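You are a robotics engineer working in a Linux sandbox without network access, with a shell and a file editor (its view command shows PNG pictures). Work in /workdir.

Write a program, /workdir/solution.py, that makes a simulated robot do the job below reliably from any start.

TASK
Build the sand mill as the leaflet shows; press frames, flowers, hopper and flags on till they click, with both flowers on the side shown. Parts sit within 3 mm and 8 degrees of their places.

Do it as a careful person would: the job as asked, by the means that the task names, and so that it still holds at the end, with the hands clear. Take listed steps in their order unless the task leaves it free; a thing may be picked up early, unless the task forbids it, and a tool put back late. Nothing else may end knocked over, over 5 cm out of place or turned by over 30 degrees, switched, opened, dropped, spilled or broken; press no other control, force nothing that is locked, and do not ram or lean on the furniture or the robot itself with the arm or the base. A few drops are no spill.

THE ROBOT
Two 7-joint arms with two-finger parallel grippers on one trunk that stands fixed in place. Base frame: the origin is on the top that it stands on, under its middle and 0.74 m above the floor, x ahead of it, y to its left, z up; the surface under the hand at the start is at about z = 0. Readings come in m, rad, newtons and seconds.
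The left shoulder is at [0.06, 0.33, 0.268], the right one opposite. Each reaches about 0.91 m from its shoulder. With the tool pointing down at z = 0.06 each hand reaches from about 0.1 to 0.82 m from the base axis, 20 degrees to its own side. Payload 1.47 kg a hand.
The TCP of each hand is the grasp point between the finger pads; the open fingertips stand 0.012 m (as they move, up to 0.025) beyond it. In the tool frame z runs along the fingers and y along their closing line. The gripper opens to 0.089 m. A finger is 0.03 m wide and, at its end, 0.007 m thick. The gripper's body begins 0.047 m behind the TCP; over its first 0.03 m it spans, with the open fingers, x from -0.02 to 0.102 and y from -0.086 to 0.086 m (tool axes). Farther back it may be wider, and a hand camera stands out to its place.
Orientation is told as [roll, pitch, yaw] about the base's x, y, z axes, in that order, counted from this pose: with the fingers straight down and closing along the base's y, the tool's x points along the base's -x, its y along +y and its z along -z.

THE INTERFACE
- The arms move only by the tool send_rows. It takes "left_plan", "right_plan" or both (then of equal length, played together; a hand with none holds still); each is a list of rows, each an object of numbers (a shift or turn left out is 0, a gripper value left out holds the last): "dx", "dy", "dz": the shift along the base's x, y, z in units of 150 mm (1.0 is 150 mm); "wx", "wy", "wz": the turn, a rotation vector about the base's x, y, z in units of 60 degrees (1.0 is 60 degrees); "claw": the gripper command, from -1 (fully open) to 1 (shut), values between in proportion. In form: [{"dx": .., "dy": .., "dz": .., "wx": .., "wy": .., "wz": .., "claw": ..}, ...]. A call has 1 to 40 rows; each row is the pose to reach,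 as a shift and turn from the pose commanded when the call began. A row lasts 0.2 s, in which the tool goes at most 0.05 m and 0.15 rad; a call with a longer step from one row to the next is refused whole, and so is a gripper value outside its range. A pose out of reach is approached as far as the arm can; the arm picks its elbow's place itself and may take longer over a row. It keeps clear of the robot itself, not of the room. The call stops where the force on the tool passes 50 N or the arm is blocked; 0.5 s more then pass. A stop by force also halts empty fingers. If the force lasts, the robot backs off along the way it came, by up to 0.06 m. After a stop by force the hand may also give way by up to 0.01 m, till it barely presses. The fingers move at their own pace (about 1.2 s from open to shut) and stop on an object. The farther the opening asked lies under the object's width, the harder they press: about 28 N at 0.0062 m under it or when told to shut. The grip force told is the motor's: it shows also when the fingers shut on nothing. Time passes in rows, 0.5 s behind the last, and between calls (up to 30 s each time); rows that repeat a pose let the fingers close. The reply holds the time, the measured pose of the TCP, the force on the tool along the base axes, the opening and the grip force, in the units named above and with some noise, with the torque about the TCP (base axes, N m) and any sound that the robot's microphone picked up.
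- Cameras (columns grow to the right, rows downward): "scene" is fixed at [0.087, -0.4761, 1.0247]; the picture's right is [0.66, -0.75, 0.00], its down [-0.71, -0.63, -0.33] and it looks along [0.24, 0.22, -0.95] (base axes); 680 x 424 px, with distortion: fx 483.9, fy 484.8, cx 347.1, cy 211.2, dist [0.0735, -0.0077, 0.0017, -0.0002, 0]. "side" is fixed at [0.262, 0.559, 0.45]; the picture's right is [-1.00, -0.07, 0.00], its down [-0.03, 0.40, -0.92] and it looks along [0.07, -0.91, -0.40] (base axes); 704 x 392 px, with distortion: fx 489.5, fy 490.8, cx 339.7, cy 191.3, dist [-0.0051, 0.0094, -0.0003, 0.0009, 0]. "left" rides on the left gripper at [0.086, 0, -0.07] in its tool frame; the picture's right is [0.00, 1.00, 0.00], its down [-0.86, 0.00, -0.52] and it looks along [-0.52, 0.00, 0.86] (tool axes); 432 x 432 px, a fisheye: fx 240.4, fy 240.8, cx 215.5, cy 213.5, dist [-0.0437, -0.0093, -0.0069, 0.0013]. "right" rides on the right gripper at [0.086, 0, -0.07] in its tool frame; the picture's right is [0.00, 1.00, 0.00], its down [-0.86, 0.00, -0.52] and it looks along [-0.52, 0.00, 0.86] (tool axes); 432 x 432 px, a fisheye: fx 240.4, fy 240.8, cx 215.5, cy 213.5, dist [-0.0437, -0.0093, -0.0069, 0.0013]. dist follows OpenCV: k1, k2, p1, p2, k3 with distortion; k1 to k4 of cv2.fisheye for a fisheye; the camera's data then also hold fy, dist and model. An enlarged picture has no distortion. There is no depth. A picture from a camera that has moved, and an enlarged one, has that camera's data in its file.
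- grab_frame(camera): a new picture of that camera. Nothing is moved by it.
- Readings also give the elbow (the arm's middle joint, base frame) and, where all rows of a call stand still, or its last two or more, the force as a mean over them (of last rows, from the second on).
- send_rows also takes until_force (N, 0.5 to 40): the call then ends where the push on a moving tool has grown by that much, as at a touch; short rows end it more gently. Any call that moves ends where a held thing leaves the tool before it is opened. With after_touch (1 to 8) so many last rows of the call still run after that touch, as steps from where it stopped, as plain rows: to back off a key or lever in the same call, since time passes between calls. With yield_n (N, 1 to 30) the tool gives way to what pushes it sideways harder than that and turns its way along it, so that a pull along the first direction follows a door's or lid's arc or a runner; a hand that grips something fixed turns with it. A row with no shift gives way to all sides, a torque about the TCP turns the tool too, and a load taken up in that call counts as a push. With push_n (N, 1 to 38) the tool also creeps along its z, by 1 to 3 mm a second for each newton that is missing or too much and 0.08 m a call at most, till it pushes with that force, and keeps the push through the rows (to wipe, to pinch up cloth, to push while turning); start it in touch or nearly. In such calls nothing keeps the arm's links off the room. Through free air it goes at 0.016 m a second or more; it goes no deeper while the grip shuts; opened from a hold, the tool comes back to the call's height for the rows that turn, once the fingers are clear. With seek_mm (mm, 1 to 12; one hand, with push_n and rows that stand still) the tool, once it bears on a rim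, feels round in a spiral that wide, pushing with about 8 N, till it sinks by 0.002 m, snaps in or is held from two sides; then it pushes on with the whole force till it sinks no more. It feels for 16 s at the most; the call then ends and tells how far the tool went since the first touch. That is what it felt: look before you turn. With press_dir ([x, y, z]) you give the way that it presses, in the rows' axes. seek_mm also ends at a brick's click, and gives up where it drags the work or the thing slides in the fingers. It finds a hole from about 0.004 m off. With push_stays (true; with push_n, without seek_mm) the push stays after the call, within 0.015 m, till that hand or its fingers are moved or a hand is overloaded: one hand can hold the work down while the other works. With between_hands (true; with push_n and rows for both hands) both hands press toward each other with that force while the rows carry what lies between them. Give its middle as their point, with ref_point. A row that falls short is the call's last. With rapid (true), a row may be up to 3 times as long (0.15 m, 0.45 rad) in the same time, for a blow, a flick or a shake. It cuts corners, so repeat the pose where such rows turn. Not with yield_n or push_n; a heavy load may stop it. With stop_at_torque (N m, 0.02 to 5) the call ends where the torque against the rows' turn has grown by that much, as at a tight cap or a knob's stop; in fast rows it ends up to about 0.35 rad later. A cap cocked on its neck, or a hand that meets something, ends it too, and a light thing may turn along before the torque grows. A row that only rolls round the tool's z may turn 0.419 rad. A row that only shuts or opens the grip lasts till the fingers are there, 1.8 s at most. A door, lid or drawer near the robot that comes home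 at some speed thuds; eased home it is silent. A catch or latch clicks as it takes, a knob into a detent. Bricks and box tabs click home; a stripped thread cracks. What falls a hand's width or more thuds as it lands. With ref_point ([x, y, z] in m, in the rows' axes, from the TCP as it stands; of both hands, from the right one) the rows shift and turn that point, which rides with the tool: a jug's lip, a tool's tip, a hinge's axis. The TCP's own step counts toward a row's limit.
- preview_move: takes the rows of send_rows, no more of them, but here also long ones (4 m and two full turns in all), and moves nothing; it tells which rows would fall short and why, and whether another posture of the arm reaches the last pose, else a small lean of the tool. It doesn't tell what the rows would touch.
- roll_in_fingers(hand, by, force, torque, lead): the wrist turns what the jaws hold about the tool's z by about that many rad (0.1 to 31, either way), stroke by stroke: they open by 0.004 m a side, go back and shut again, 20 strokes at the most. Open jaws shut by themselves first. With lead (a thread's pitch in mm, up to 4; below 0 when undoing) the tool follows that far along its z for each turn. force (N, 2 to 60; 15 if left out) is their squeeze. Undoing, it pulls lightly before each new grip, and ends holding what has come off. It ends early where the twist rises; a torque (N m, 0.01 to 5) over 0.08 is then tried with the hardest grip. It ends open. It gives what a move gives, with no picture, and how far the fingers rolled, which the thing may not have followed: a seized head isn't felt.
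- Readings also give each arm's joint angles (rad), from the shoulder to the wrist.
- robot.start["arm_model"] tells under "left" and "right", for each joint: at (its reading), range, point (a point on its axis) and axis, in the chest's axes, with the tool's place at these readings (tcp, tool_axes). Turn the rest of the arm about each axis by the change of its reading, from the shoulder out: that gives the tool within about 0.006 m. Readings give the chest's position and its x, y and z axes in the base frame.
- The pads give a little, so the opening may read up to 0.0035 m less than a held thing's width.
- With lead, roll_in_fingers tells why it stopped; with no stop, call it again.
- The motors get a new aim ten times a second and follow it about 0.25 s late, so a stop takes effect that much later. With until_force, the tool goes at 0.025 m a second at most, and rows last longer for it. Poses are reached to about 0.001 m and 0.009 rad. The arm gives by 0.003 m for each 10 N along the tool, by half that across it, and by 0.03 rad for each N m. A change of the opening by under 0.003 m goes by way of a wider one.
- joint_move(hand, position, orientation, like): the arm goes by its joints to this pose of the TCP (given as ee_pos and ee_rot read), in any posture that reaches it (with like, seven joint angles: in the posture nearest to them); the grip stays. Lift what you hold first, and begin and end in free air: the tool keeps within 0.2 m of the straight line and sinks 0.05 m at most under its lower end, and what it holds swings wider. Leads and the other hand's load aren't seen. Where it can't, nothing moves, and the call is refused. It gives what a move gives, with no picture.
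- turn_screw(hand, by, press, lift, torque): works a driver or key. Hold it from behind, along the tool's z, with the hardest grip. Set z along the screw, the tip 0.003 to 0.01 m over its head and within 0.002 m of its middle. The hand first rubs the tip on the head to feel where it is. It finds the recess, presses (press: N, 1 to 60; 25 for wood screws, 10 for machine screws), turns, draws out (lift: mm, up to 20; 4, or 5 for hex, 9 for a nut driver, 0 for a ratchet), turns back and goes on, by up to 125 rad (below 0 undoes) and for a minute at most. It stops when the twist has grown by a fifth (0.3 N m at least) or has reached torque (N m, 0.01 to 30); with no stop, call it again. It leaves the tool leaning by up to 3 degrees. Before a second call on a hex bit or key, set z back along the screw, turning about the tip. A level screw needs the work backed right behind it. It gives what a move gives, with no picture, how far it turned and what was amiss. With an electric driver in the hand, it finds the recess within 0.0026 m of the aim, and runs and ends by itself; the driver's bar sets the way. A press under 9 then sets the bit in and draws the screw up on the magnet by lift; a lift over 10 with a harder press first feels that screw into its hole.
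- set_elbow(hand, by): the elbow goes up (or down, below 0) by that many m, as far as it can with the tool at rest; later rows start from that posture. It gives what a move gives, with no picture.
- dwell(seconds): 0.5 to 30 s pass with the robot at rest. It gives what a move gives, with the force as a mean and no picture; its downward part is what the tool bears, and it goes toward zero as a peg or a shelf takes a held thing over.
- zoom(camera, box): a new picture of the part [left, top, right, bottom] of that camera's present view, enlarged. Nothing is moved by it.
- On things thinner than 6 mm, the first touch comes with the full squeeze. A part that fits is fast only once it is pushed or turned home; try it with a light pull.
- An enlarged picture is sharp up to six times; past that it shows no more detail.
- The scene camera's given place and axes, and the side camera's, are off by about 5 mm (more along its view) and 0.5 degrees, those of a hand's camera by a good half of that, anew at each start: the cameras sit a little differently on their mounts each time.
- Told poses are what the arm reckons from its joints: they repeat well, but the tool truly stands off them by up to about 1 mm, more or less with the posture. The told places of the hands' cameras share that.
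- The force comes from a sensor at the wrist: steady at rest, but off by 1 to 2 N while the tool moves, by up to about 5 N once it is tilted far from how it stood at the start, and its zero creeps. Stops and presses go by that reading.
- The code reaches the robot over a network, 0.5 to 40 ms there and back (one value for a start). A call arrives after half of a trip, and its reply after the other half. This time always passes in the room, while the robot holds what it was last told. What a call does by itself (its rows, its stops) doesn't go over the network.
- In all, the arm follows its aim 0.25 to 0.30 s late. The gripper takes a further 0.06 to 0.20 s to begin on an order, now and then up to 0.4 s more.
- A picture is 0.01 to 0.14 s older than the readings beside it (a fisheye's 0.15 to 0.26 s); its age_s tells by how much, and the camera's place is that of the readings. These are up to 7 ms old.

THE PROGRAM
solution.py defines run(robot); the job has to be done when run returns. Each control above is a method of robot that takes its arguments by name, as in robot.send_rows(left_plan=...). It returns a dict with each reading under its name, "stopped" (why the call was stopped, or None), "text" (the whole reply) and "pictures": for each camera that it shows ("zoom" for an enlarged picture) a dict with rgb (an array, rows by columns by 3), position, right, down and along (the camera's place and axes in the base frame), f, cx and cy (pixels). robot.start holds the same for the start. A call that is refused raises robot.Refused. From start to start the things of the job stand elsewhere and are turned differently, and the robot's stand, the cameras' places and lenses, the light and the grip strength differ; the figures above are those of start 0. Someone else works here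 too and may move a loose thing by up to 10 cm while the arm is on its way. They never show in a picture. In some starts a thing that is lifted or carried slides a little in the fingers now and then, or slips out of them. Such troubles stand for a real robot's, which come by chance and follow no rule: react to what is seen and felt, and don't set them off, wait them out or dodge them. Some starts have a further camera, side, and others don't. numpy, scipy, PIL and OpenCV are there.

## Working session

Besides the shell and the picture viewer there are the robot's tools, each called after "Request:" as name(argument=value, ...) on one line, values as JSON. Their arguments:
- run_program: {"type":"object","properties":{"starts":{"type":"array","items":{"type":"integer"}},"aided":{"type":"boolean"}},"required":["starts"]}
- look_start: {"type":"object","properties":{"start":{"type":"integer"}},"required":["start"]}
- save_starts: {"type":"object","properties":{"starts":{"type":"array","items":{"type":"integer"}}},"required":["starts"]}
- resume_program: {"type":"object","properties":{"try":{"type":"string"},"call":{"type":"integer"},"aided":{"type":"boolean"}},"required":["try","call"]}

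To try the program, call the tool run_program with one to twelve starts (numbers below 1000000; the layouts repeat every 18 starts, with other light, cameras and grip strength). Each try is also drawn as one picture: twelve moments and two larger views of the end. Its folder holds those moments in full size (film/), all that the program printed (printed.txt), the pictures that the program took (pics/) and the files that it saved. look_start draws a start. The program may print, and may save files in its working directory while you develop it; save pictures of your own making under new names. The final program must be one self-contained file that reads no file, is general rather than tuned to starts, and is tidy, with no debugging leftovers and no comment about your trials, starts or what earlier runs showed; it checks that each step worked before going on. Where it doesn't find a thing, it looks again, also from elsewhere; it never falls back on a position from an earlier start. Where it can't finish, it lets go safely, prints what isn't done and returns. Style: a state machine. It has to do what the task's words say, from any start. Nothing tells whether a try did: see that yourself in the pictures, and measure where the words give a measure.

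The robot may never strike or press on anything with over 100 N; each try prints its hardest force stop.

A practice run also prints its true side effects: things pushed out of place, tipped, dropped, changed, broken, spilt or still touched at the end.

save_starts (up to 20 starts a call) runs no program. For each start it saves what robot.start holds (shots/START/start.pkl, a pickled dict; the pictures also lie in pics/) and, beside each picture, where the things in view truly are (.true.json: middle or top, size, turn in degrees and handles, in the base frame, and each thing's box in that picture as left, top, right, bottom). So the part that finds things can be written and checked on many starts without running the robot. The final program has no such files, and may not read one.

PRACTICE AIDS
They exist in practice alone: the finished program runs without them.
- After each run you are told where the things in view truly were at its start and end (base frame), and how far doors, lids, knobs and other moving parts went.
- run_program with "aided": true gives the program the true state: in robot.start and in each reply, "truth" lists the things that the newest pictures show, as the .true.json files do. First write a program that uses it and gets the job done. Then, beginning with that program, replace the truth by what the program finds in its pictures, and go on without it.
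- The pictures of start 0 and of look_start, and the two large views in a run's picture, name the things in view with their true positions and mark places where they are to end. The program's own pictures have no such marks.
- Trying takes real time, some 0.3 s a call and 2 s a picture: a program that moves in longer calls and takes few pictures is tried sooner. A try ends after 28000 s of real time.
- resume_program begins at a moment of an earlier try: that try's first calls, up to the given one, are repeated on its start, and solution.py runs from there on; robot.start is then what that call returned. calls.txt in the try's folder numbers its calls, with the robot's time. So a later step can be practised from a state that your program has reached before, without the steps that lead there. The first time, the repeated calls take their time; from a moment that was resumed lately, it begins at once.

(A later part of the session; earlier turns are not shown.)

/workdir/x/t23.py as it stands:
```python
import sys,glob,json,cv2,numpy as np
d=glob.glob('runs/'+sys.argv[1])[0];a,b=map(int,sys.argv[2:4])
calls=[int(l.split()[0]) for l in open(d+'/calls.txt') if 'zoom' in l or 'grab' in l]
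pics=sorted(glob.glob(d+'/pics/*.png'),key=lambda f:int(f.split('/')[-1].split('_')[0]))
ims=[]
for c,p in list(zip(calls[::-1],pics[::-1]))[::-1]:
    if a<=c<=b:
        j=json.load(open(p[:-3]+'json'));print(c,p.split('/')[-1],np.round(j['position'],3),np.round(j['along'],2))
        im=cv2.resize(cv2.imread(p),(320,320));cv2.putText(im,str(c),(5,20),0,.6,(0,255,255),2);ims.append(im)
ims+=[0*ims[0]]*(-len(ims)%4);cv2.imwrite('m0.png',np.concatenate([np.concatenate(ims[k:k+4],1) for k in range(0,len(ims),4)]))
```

View /workdir/m0.png

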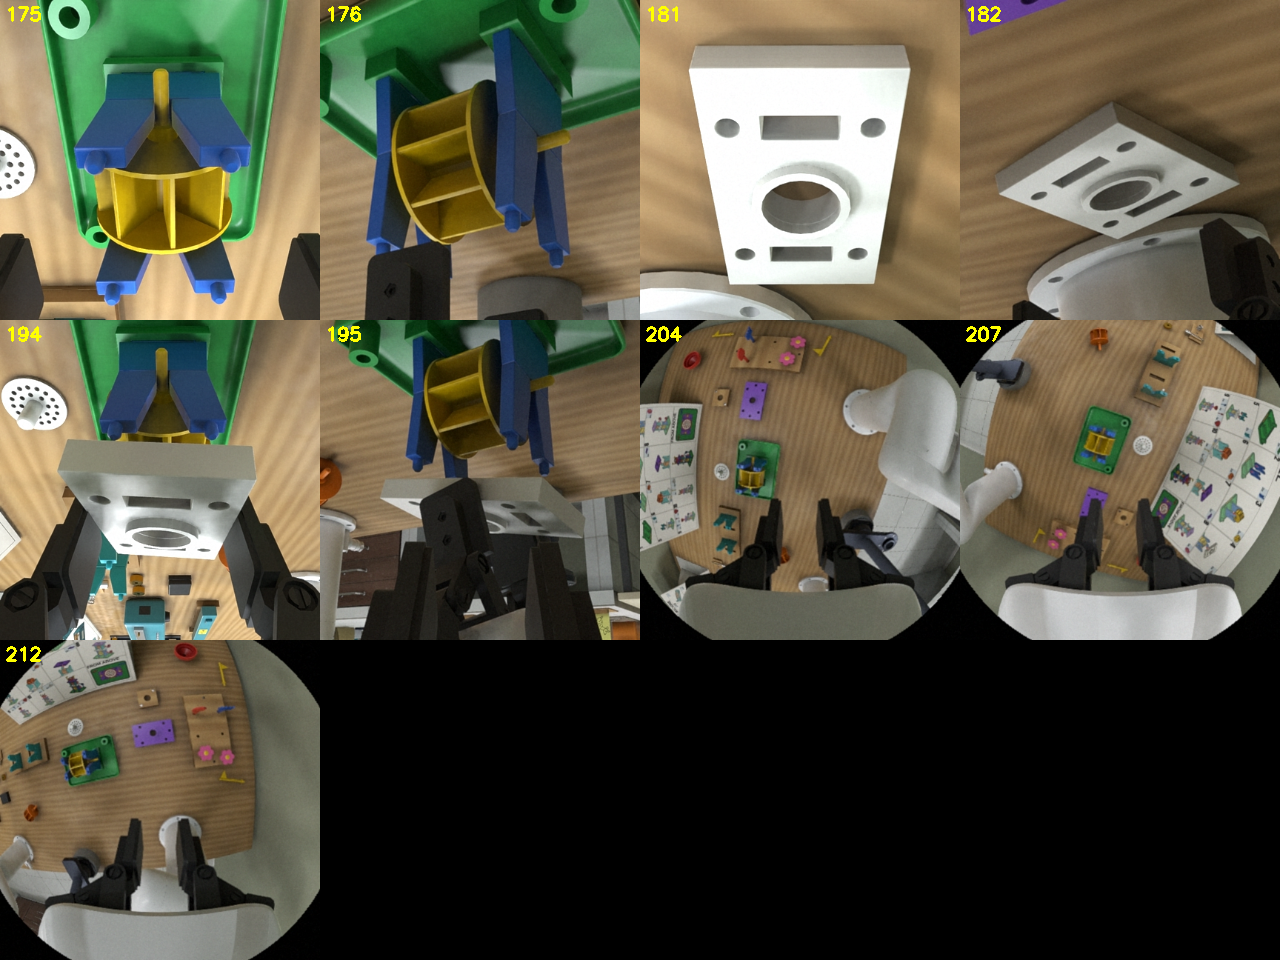

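```bash
cd /workdir; sed -n 700,927p runs/055_start175/calls.txt | awk '{printf "%s:%s:%s ",$1,$2,substr($4,1,1)}'; echo; python3 x/t23.py 055_start175 795 927; for r in 128 131 135; do echo $r; grep -n 'CHECK flag\|^== .*RESEAT\|^!!' runs/051_start$r/out.txt | cut -c1-120; done
```

```text
700:1145.2:j 701:1153.8:j 702:1156.4:j 703:1158.3:j 704:1160.8:j 705:1166.0:s 706:1167.4:s 707:1168.5:s 708:1170.1:s 709:1171.1:d 710:1171.1:z 711:1171.2:z 712:1178.0:s 713:1180.4:j 714:1182.1:j 715:1184.2:j 716:1185.2:d 717:1185.2:z 718:1185.2:z 719:1187.0:s 720:1190.4:s 721:1192.0:s 722:1193.5:s 723:1194.5:s 724:1197.0:s 725:1198.5:j 726:1200.0:j 727:1201.5:j 728:1203.0:j 729:1205.0:j 730:1206.2:s 731:1207.2:d 732:1207.2:z 733:1207.2:z 734:1208.7:s 735:1212.1:s 736:1213.6:s 737:1215.0:s 738:1216.2:s 739:1218.3:s 740:1220.7:j 741:1221.6:j 742:1226.3:j 743:1228.0:s 744:1229.1:d 745:1229.1:z 746:1229.1:z 747:1230.9:s 748:1231.9:d 749:1231.9:z 750:1232.0:z 751:1234.3:s 752:1236.8:j 753:1238.0:s 754:1239.0:d 755:1239.0:z 756:1239.1:z 757:1241.1:s 758:1243.5:s 759:1244.5:s 760:1247.0:s 761:1248.0:d 762:1249.2:s 763:1250.4:s 764:1251.7:s 765:1252.9:s 766:1254.5:s 767:1256.4:s 768:1257.4:d 769:1257.5:z 770:1257.5:z 771:1261.7:s 772:1265.2:j 773:1267.9:j 774:1270.2:j 775:1271.2:d 776:1271.2:z 777:1271.2:z 778:1273.0:s 779:1276.3:s 780:1277.9:s 781:1279.5:s 782:1281.0:s 783:1283.2:s 784:1290.3:j 785:1292.2:j 786:1293.4:j 787:1294.6:j 788:1299.5:j 789:1300.9:s 790:1301.9:d 791:1301.9:z 792:1301.9:z 793:1303.1:s 794:1306.5:s 795:1308.0:s 796:1309.4:s 797:1310.5:s 798:1312.7:s 799:1314.5:j 800:1316.3:j 801:1318.0:j 802:1319.5:j 803:1321.1:j 804:1322.3:j 805:1324.3:s 806:1325.3:d 807:1325.3:z 808:1325.4:z 809:1328.1:s 810:1329.1:d 811:1329.1:z 812:1329.2:z 813:1332.6:s 814:1334.5:j 815:1335.4:s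 816:1336.4:d 817:1336.5:z 818:1336.5:z 819:1338.6:s 820:1340.9:s 821:1341.9:s 822:1344.5:s 823:1345.5:d 824:1346.6:s 825:1347.8:s 826:1349.2:s 827:1350.3:s 828:1352.0:s 829:1354.0:s 830:1355.0:d 831:1355.0:z 832:1355.1:z 833:1357.0:s 834:1358.0:j 835:1358.9:s 836:1359.9:d 837:1360.0:z 838:1360.0:z 839:1361.7:s 840:1365.0:s 841:1366.6:s 842:1367.7:s 843:1368.5:j 844:1369.5:s 845:1370.5:d 846:1370.5:z 847:1370.6:z 848:1372.5:s 849:1374.9:s 850:1376.1:s 851:1377.1:d 852:1378.2:s 853:1379.4:s 854:1380.8:s 855:1381.9:s 856:1382.9:s 857:1383.7:s 858:1385.6:s 859:1417.2:s 860:1419.1:j 861:1420.8:j 862:1423.4:j 863:1424.8:j 864:1425.9:d 865:1425.9:z 866:1425.9:z 867:1427.3:s 868:1430.8:s 869:1432.4:s 870:1433.9:s 871:1434.9:s 872:1437.5:j 873:1439.0:j 874:1440.7:j 875:1448.2:j 876:1450.2:s 877:1451.2:d 878:1451.2:z 879:1451.2:z 880:1454.5:s 881:1455.5:d 882:1455.5:z 883:1455.6:z 884:1457.1:s 885:1460.1:s 886:1461.5:s 887:1462.6:s 888:1464.4:s 889:1465.4:d 890:1465.4:z 891:1465.4:z 892:1467.5:s 893:1471.3:j 894:1472.4:s 895:1473.4:d 896:1473.5:z 897:1473.5:z 898:1475.4:s 899:1477.4:j 900:1480.4:j 901:1481.5:s 902:1482.5:d 903:1482.6:z 904:1482.6:z 905:1485.4:s 906:1487.6:s 907:1488.7:s 908:1489.7:d 909:1490.9:s 910:1492.1:s 911:1493.2:s 912:1494.4:s 913:1495.6:s 914:1496.7:s 915:1497.9:s 916:1499.0:s 917:1500.1:d 918:1501.2:s 919:1502.4:s 920:1503.6:s 921:1504.7:s 922:1505.9:s 923:1507.0:s 924:1508.8:s 925:1510.8:s 926:1517.7:j 927:1522.6:j 
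807 865_zoom.png [ 0.354 -0.317  0.389] [-0.02  0.   -1.  ]
808 866_zoom.png [ 0.042 -0.516  0.338] [ 0.81  0.47 -0.34]
811 869_zoom.png [ 0.353 -0.316  0.378] [-0.03 -0.   -1.  ]
812 870_zoom.png [ 0.042 -0.516  0.338] [ 0.81  0.47 -0.34]
817 875_zoom.png [ 0.353 -0.316  0.378] [-0.03 -0.   -1.  ]
818 876_zoom.png [ 0.199 -0.47   0.282] [ 0.55  0.52 -0.66]
831 890_zoom.png [ 0.323 -0.314  0.416] [-0.03 -0.   -1.  ]
832 891_zoom.png [ 0.198 -0.489  0.305] [ 0.55  0.51 -0.66]
837 896_zoom.png [ 0.334 -0.316  0.4  ] [-0.02  0.   -1.  ]
838 897_zoom.png [ 0.198 -0.489  0.305] [ 0.55  0.51 -0.66]
846 905_zoom.png [ 0.35  -0.322  0.366] [ 0.    0.03 -1.  ]
847 906_zoom.png [ 0.199 -0.47   0.282] [ 0.55  0.51 -0.66]
865 925_zoom.png [ 0.268 -0.07   0.325] [ 0.13 -0.75 -0.65]
866 926_zoom.png [ 0.259 -0.503  0.108] [-0.52  0.71 -0.48]
878 938_zoom.png [ 0.159 -0.082  0.348] [ 0.47 -0.81 -0.34]
879 939_zoom.png [ 0.44  -0.364  0.296] [-0.88  0.06 -0.48]
882 942_zoom.png [ 0.159 -0.082  0.348] [ 0.47 -0.81 -0.34]
883 943_zoom.png [ 0.44  -0.363  0.285] [-0.87  0.05 -0.49]
890 950_zoom.png [ 0.159 -0.082  0.348] [ 0.47 -0.81 -0.34]
891 951_zoom.png [ 0.469 -0.365  0.324] [-0.87  0.05 -0.49]
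896 956_zoom.png [ 0.326 -0.224  0.247] [-0.04 -0.65 -0.76]
897 957_zoom.png [ 0.469 -0.365  0.324] [-0.87  0.05 -0.49]
903 963_zoom.png [ 0.326 -0.224  0.247] [-0.04 -0.65 -0.76]
904 964_zoom.png [ 0.309 -0.488  0.247] [ 0.04  0.65 -0.76]
128
499:!! PICK_UP: the rake is not where it was expected
656:  CHECK flag 0.5 mm 0.4 deg (42.3 0.3 182.0 | 0.1 -0.3 -0.3)
683:!! PICK_UP: the right hand was stopped: out of reach
693:!! PICK_UP: the right hand was stopped: out of reach
717:!! PICK_UP: seen from close by, the flag needs another grasp
798:  CHECK flag 0.5 mm 4.9 deg (-41.9 0.4 182.0 | 0.1 -0.1 4.9)
808:!! PICK_UP: the fingers met something on their way to the sieve
131
595:  CHECK flag 0.6 mm 0.2 deg (42.2 0.3 182.2 | 0.0 -0.2 0.0)
690:  CHECK flag 0.6 mm 8.2 deg (-42.2 0.4 182.0 | 0.3 -0.0 8.2)
691:== 691 RESEAT clicks 7
697:  CHECK flag 0.8 mm 10.3 deg (-42.1 0.4 182.3 | 0.1 0.1 10.3)
720:  CHECK flag 0.6 mm 0.2 deg (-42.1 0.3 182.2 | 0.1 0.1 -0.1)
135
560:  CHECK flag 0.9 mm 9.1 deg (42.2 0.5 182.5 | -0.1 -0.2 -9.1)
561:== 558 RESEAT clicks 6
567:  CHECK flag 0.9 mm 9.1 deg (42.4 0.5 182.3 | 0.1 -0.2 -9.1)
590:  CHECK flag 0.5 mm 0.8 deg (42.1 0.3 182.1 | -0.0 -0.2 -0.8)
665:  CHECK flag 0.5 mm 0.2 deg (-42.0 0.3 182.0 | 0.2 0.1 -0.0)
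672:!! PICK_UP: the sieve is not where it was expected
```

View /workdir/m0.png

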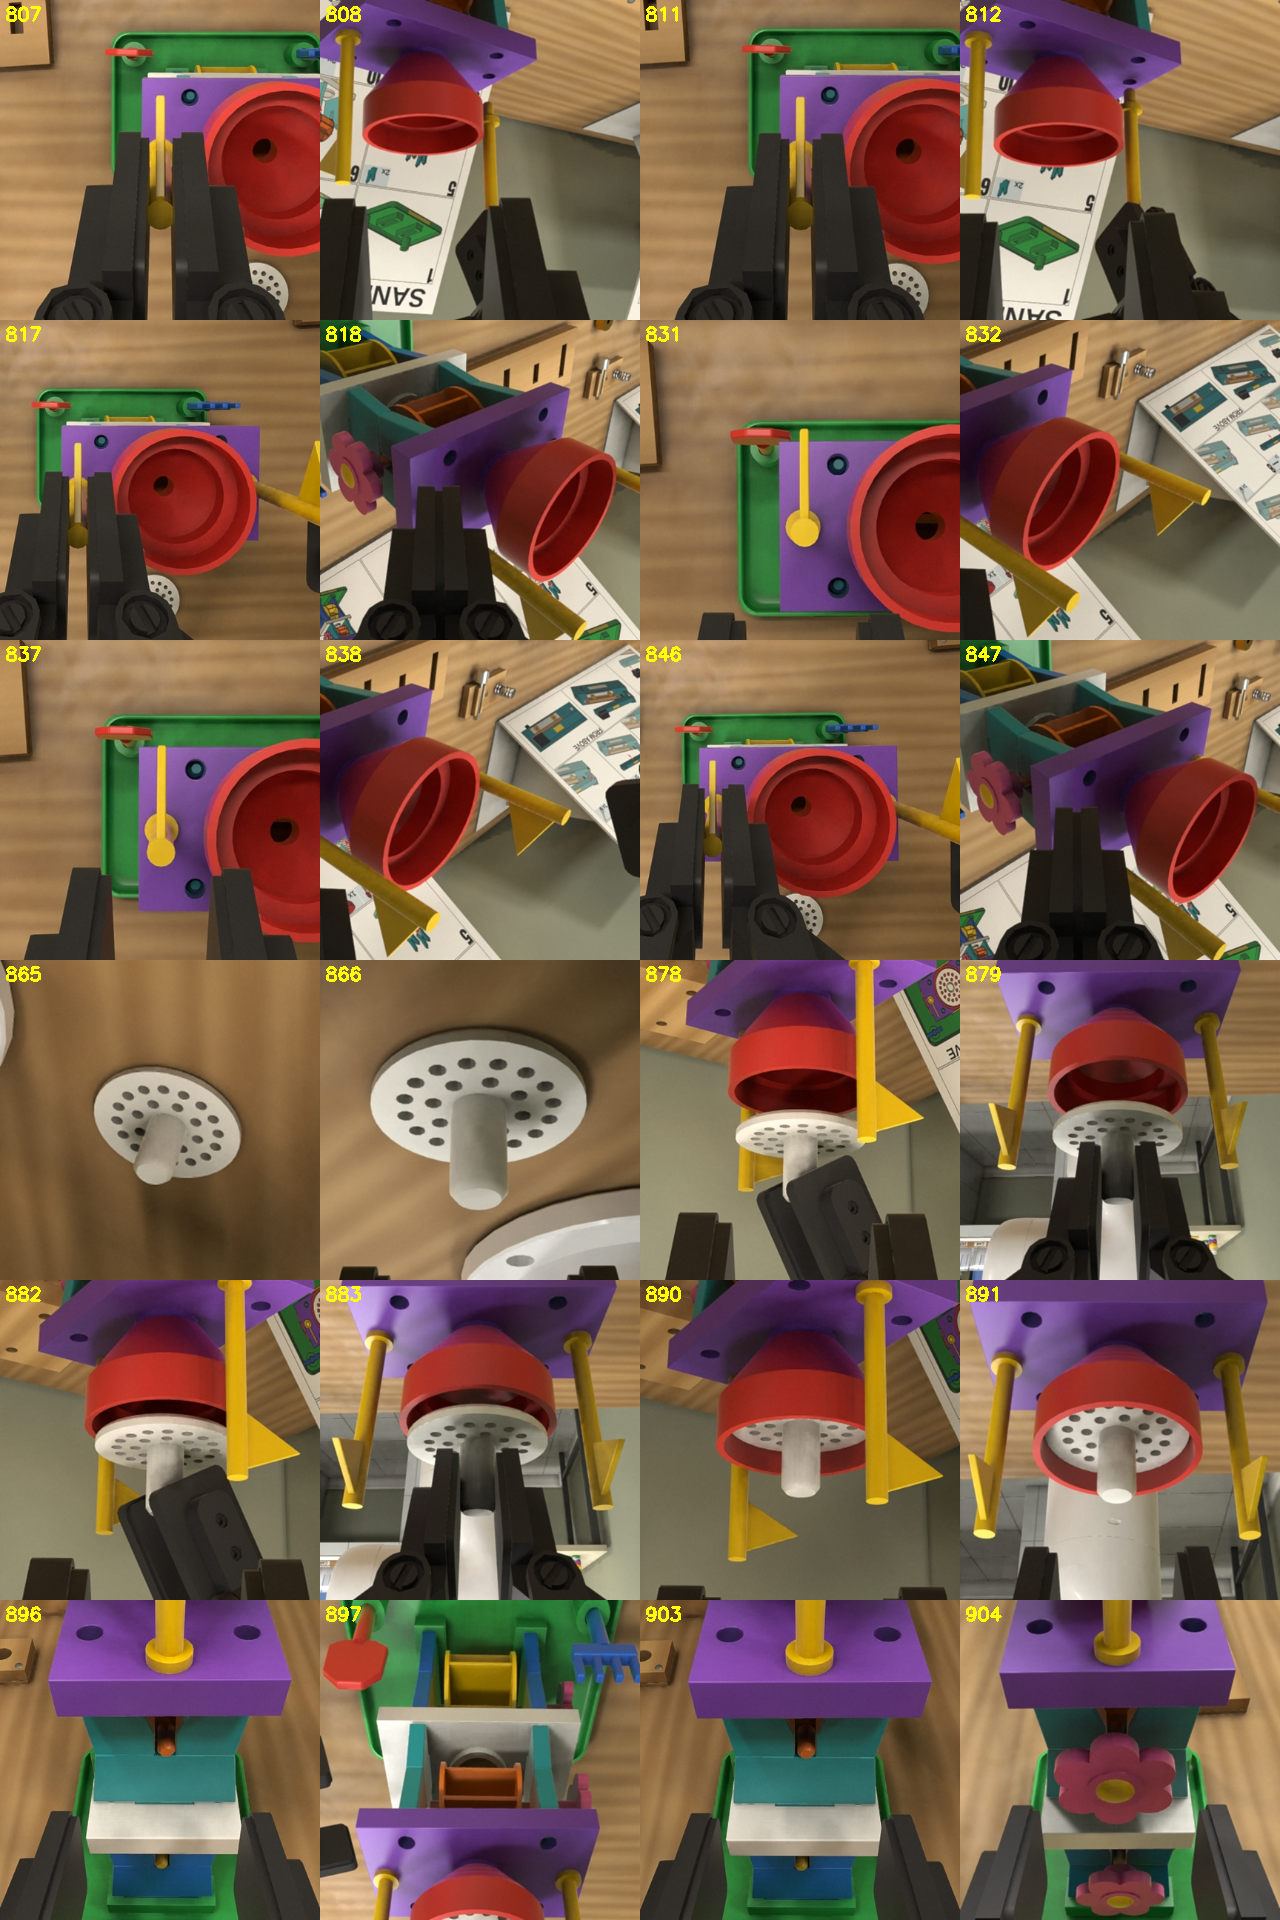

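```bash
cd /workdir && cmp solution.py x/solution055.py && echo same && wc -l solution.py && python3 -m py_compile solution.py && echo ok && grep -n -i -E "open\(|pickle|truth|imwrite|\.save|savez|start [0-9]|run [0-9]|trial|debug" solution.py | head -20; grep -n -E "^(import|from) " solution.py
```

```text
same
2874 solution.py
ok
2425:            trial = body(*slip)
2426:            fit([trial], views, others, 3 * MM)
2427:            return trial.score
9:import contextlib
10:import copy
11:import itertools
12:import math
13:import re
14:from dataclasses import dataclass, replace
15:from enum import Enum, auto
17:import cv2
18:import numpy as np
19:from scipy import ndimage
20:from scipy.sparse.csgraph import dijkstra
21:from scipy.spatial import ConvexHull, Delaunay, cKDTree
22:from scipy.spatial.transform import Rotation
```

```bash
cd /workdir && grep -n -i -E "(#|\"\"\").*(earlier run|practice|tried|tries|starts|observed|seen in|empiric|TODO|FIXME)" solution.py | head -20; echo ---; grep -n "print(" solution.py; echo ---; sed -n 1,9p solution.py; tail -n 70 solution.py
```

```text
1891:HOVER = 45 * MM   # a held part starts its way in so far before it meets anything
2084:        """Where to put the part down, or None: if possible away from the spots tried, and handy for its seat."""
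---
2535:                print(f"{state.name}: {trouble}")
2867:            print(f"Not done: the {seat.kind.name} is not in its place")
2869:            print(f"Not done: {self.open_joints()} of the joints did not click")
---
"""Builds the sand mill with two arms, in the leaflet's order.

The hands' cameras look the table over, and models of the parts are fitted to the edges in their pictures. Then a
state machine (Job, at the end of the file) fetches part after part, if need be by way of the other hand, sights it
against its seat, presses it in till it is heard to click and checks how it sits. Whatever goes wrong raises Trouble,
after which the hands back out, look again and plan anew.
"""

import contextlib

    def reseat(self):
        """Draw a part a little way out of its seat, turn it straight and press it in again."""
        self.errand = reseating_errand(self.world, self.hands, self.suspects.pop(0))
        if not self.errand:
            return State.PLAN
        hand, grasp, seat = self.errand.hand, self.errand.grasp, self.errand.seat
        tool = self.errand.part.pose @ grasp.tool
        hand.grip(grasp.opening)
        self.enter(hand, [backed(tool), tool])
        hand.glide(backed(tool, 40 * MM))
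        part, site = self.eyes.inspect(hand, seat)
        if not self.has_room(hand, part.pose @ grasp.tool):
            grasp = replace(grasp, tool=inv(part.pose) @ moved(tool, part.middle - self.errand.part.middle))
        self.close_on(hand, part, grasp)
        straight = seat.kind.nearest_twin(site @ seat.local, part.pose)
        twist = swing(part.pose[:3, 2], straight[:3, 2]) if seat.kind is FLOWER else EZ * gap(part.pose, straight)[1]
        tool = turn(twist, apply(part.pose, 8 * MM * EZ)) @ hand.aim
        try:
            backer = self.back_up(hand.other, seat) if seat.backed else None
            hand.glide(moved(tool, 2.5 * MM * self.world.way_out(seat)), 1 * MM)
            self.press(hand, seat, backer)
        finally:
            self.let_go(hand, grasp.opening)
        if backer:
            self.leave(backer)
        return State.INSPECT

    def recover(self):
        """Get the hands out, then try again, put the load down or look the table over."""
        for hand in self.hands:
            if hand.load and not self.errand.grasp.closed_at(hand.width):
                hand.load, self.eyes.stale = None, True
                hand.grip(self.errand.grasp.opening)
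            if hand.exit is not None:
                hand.exit, way_out = None, hand.exit
                hand.glide(way_out, 10 * MM)
        if self.errand:
            self.errand.part.setbacks += (self.errand,)
        if not any(hand.load for hand in self.hands):
            return State.SURVEY if self.eyes.stale else State.PLAN
        self.errand.failures += 1
        if self.errand.failures % 2 == 0 and self.eyes.stale:
            return State.SURVEY
        return self.with_load()

    def finish(self):
        """Lay down what is still held, take the hands clear and tell what is left undone."""
        for hand in self.hands:
            with contextlib.suppress(Trouble):
                if hand.exit is not None:
                    self.leave(hand)
                if hand.load:
                    self.errand.seat = None
                    self.put_down()
            with contextlib.suppress(Trouble):
                if hand.load:
                    hand.feel(moved(hand.aim, -hand.aim[2, 3] * EZ), step=5 * MM)
                    self.let_go(hand, hand.width + 10 * MM)
                if self.world.site is not None:
                    visit(self.world, hand, perches(self.world, hand))
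        for seat in self.world.open_seats:
            print(f"Not done: the {seat.kind.name} is not in its place")
        if self.open_joints():
            print(f"Not done: {self.open_joints()} of the joints did not click")
        return None


def run(robot):
    Job(robot).run(State.SURVEY)
```

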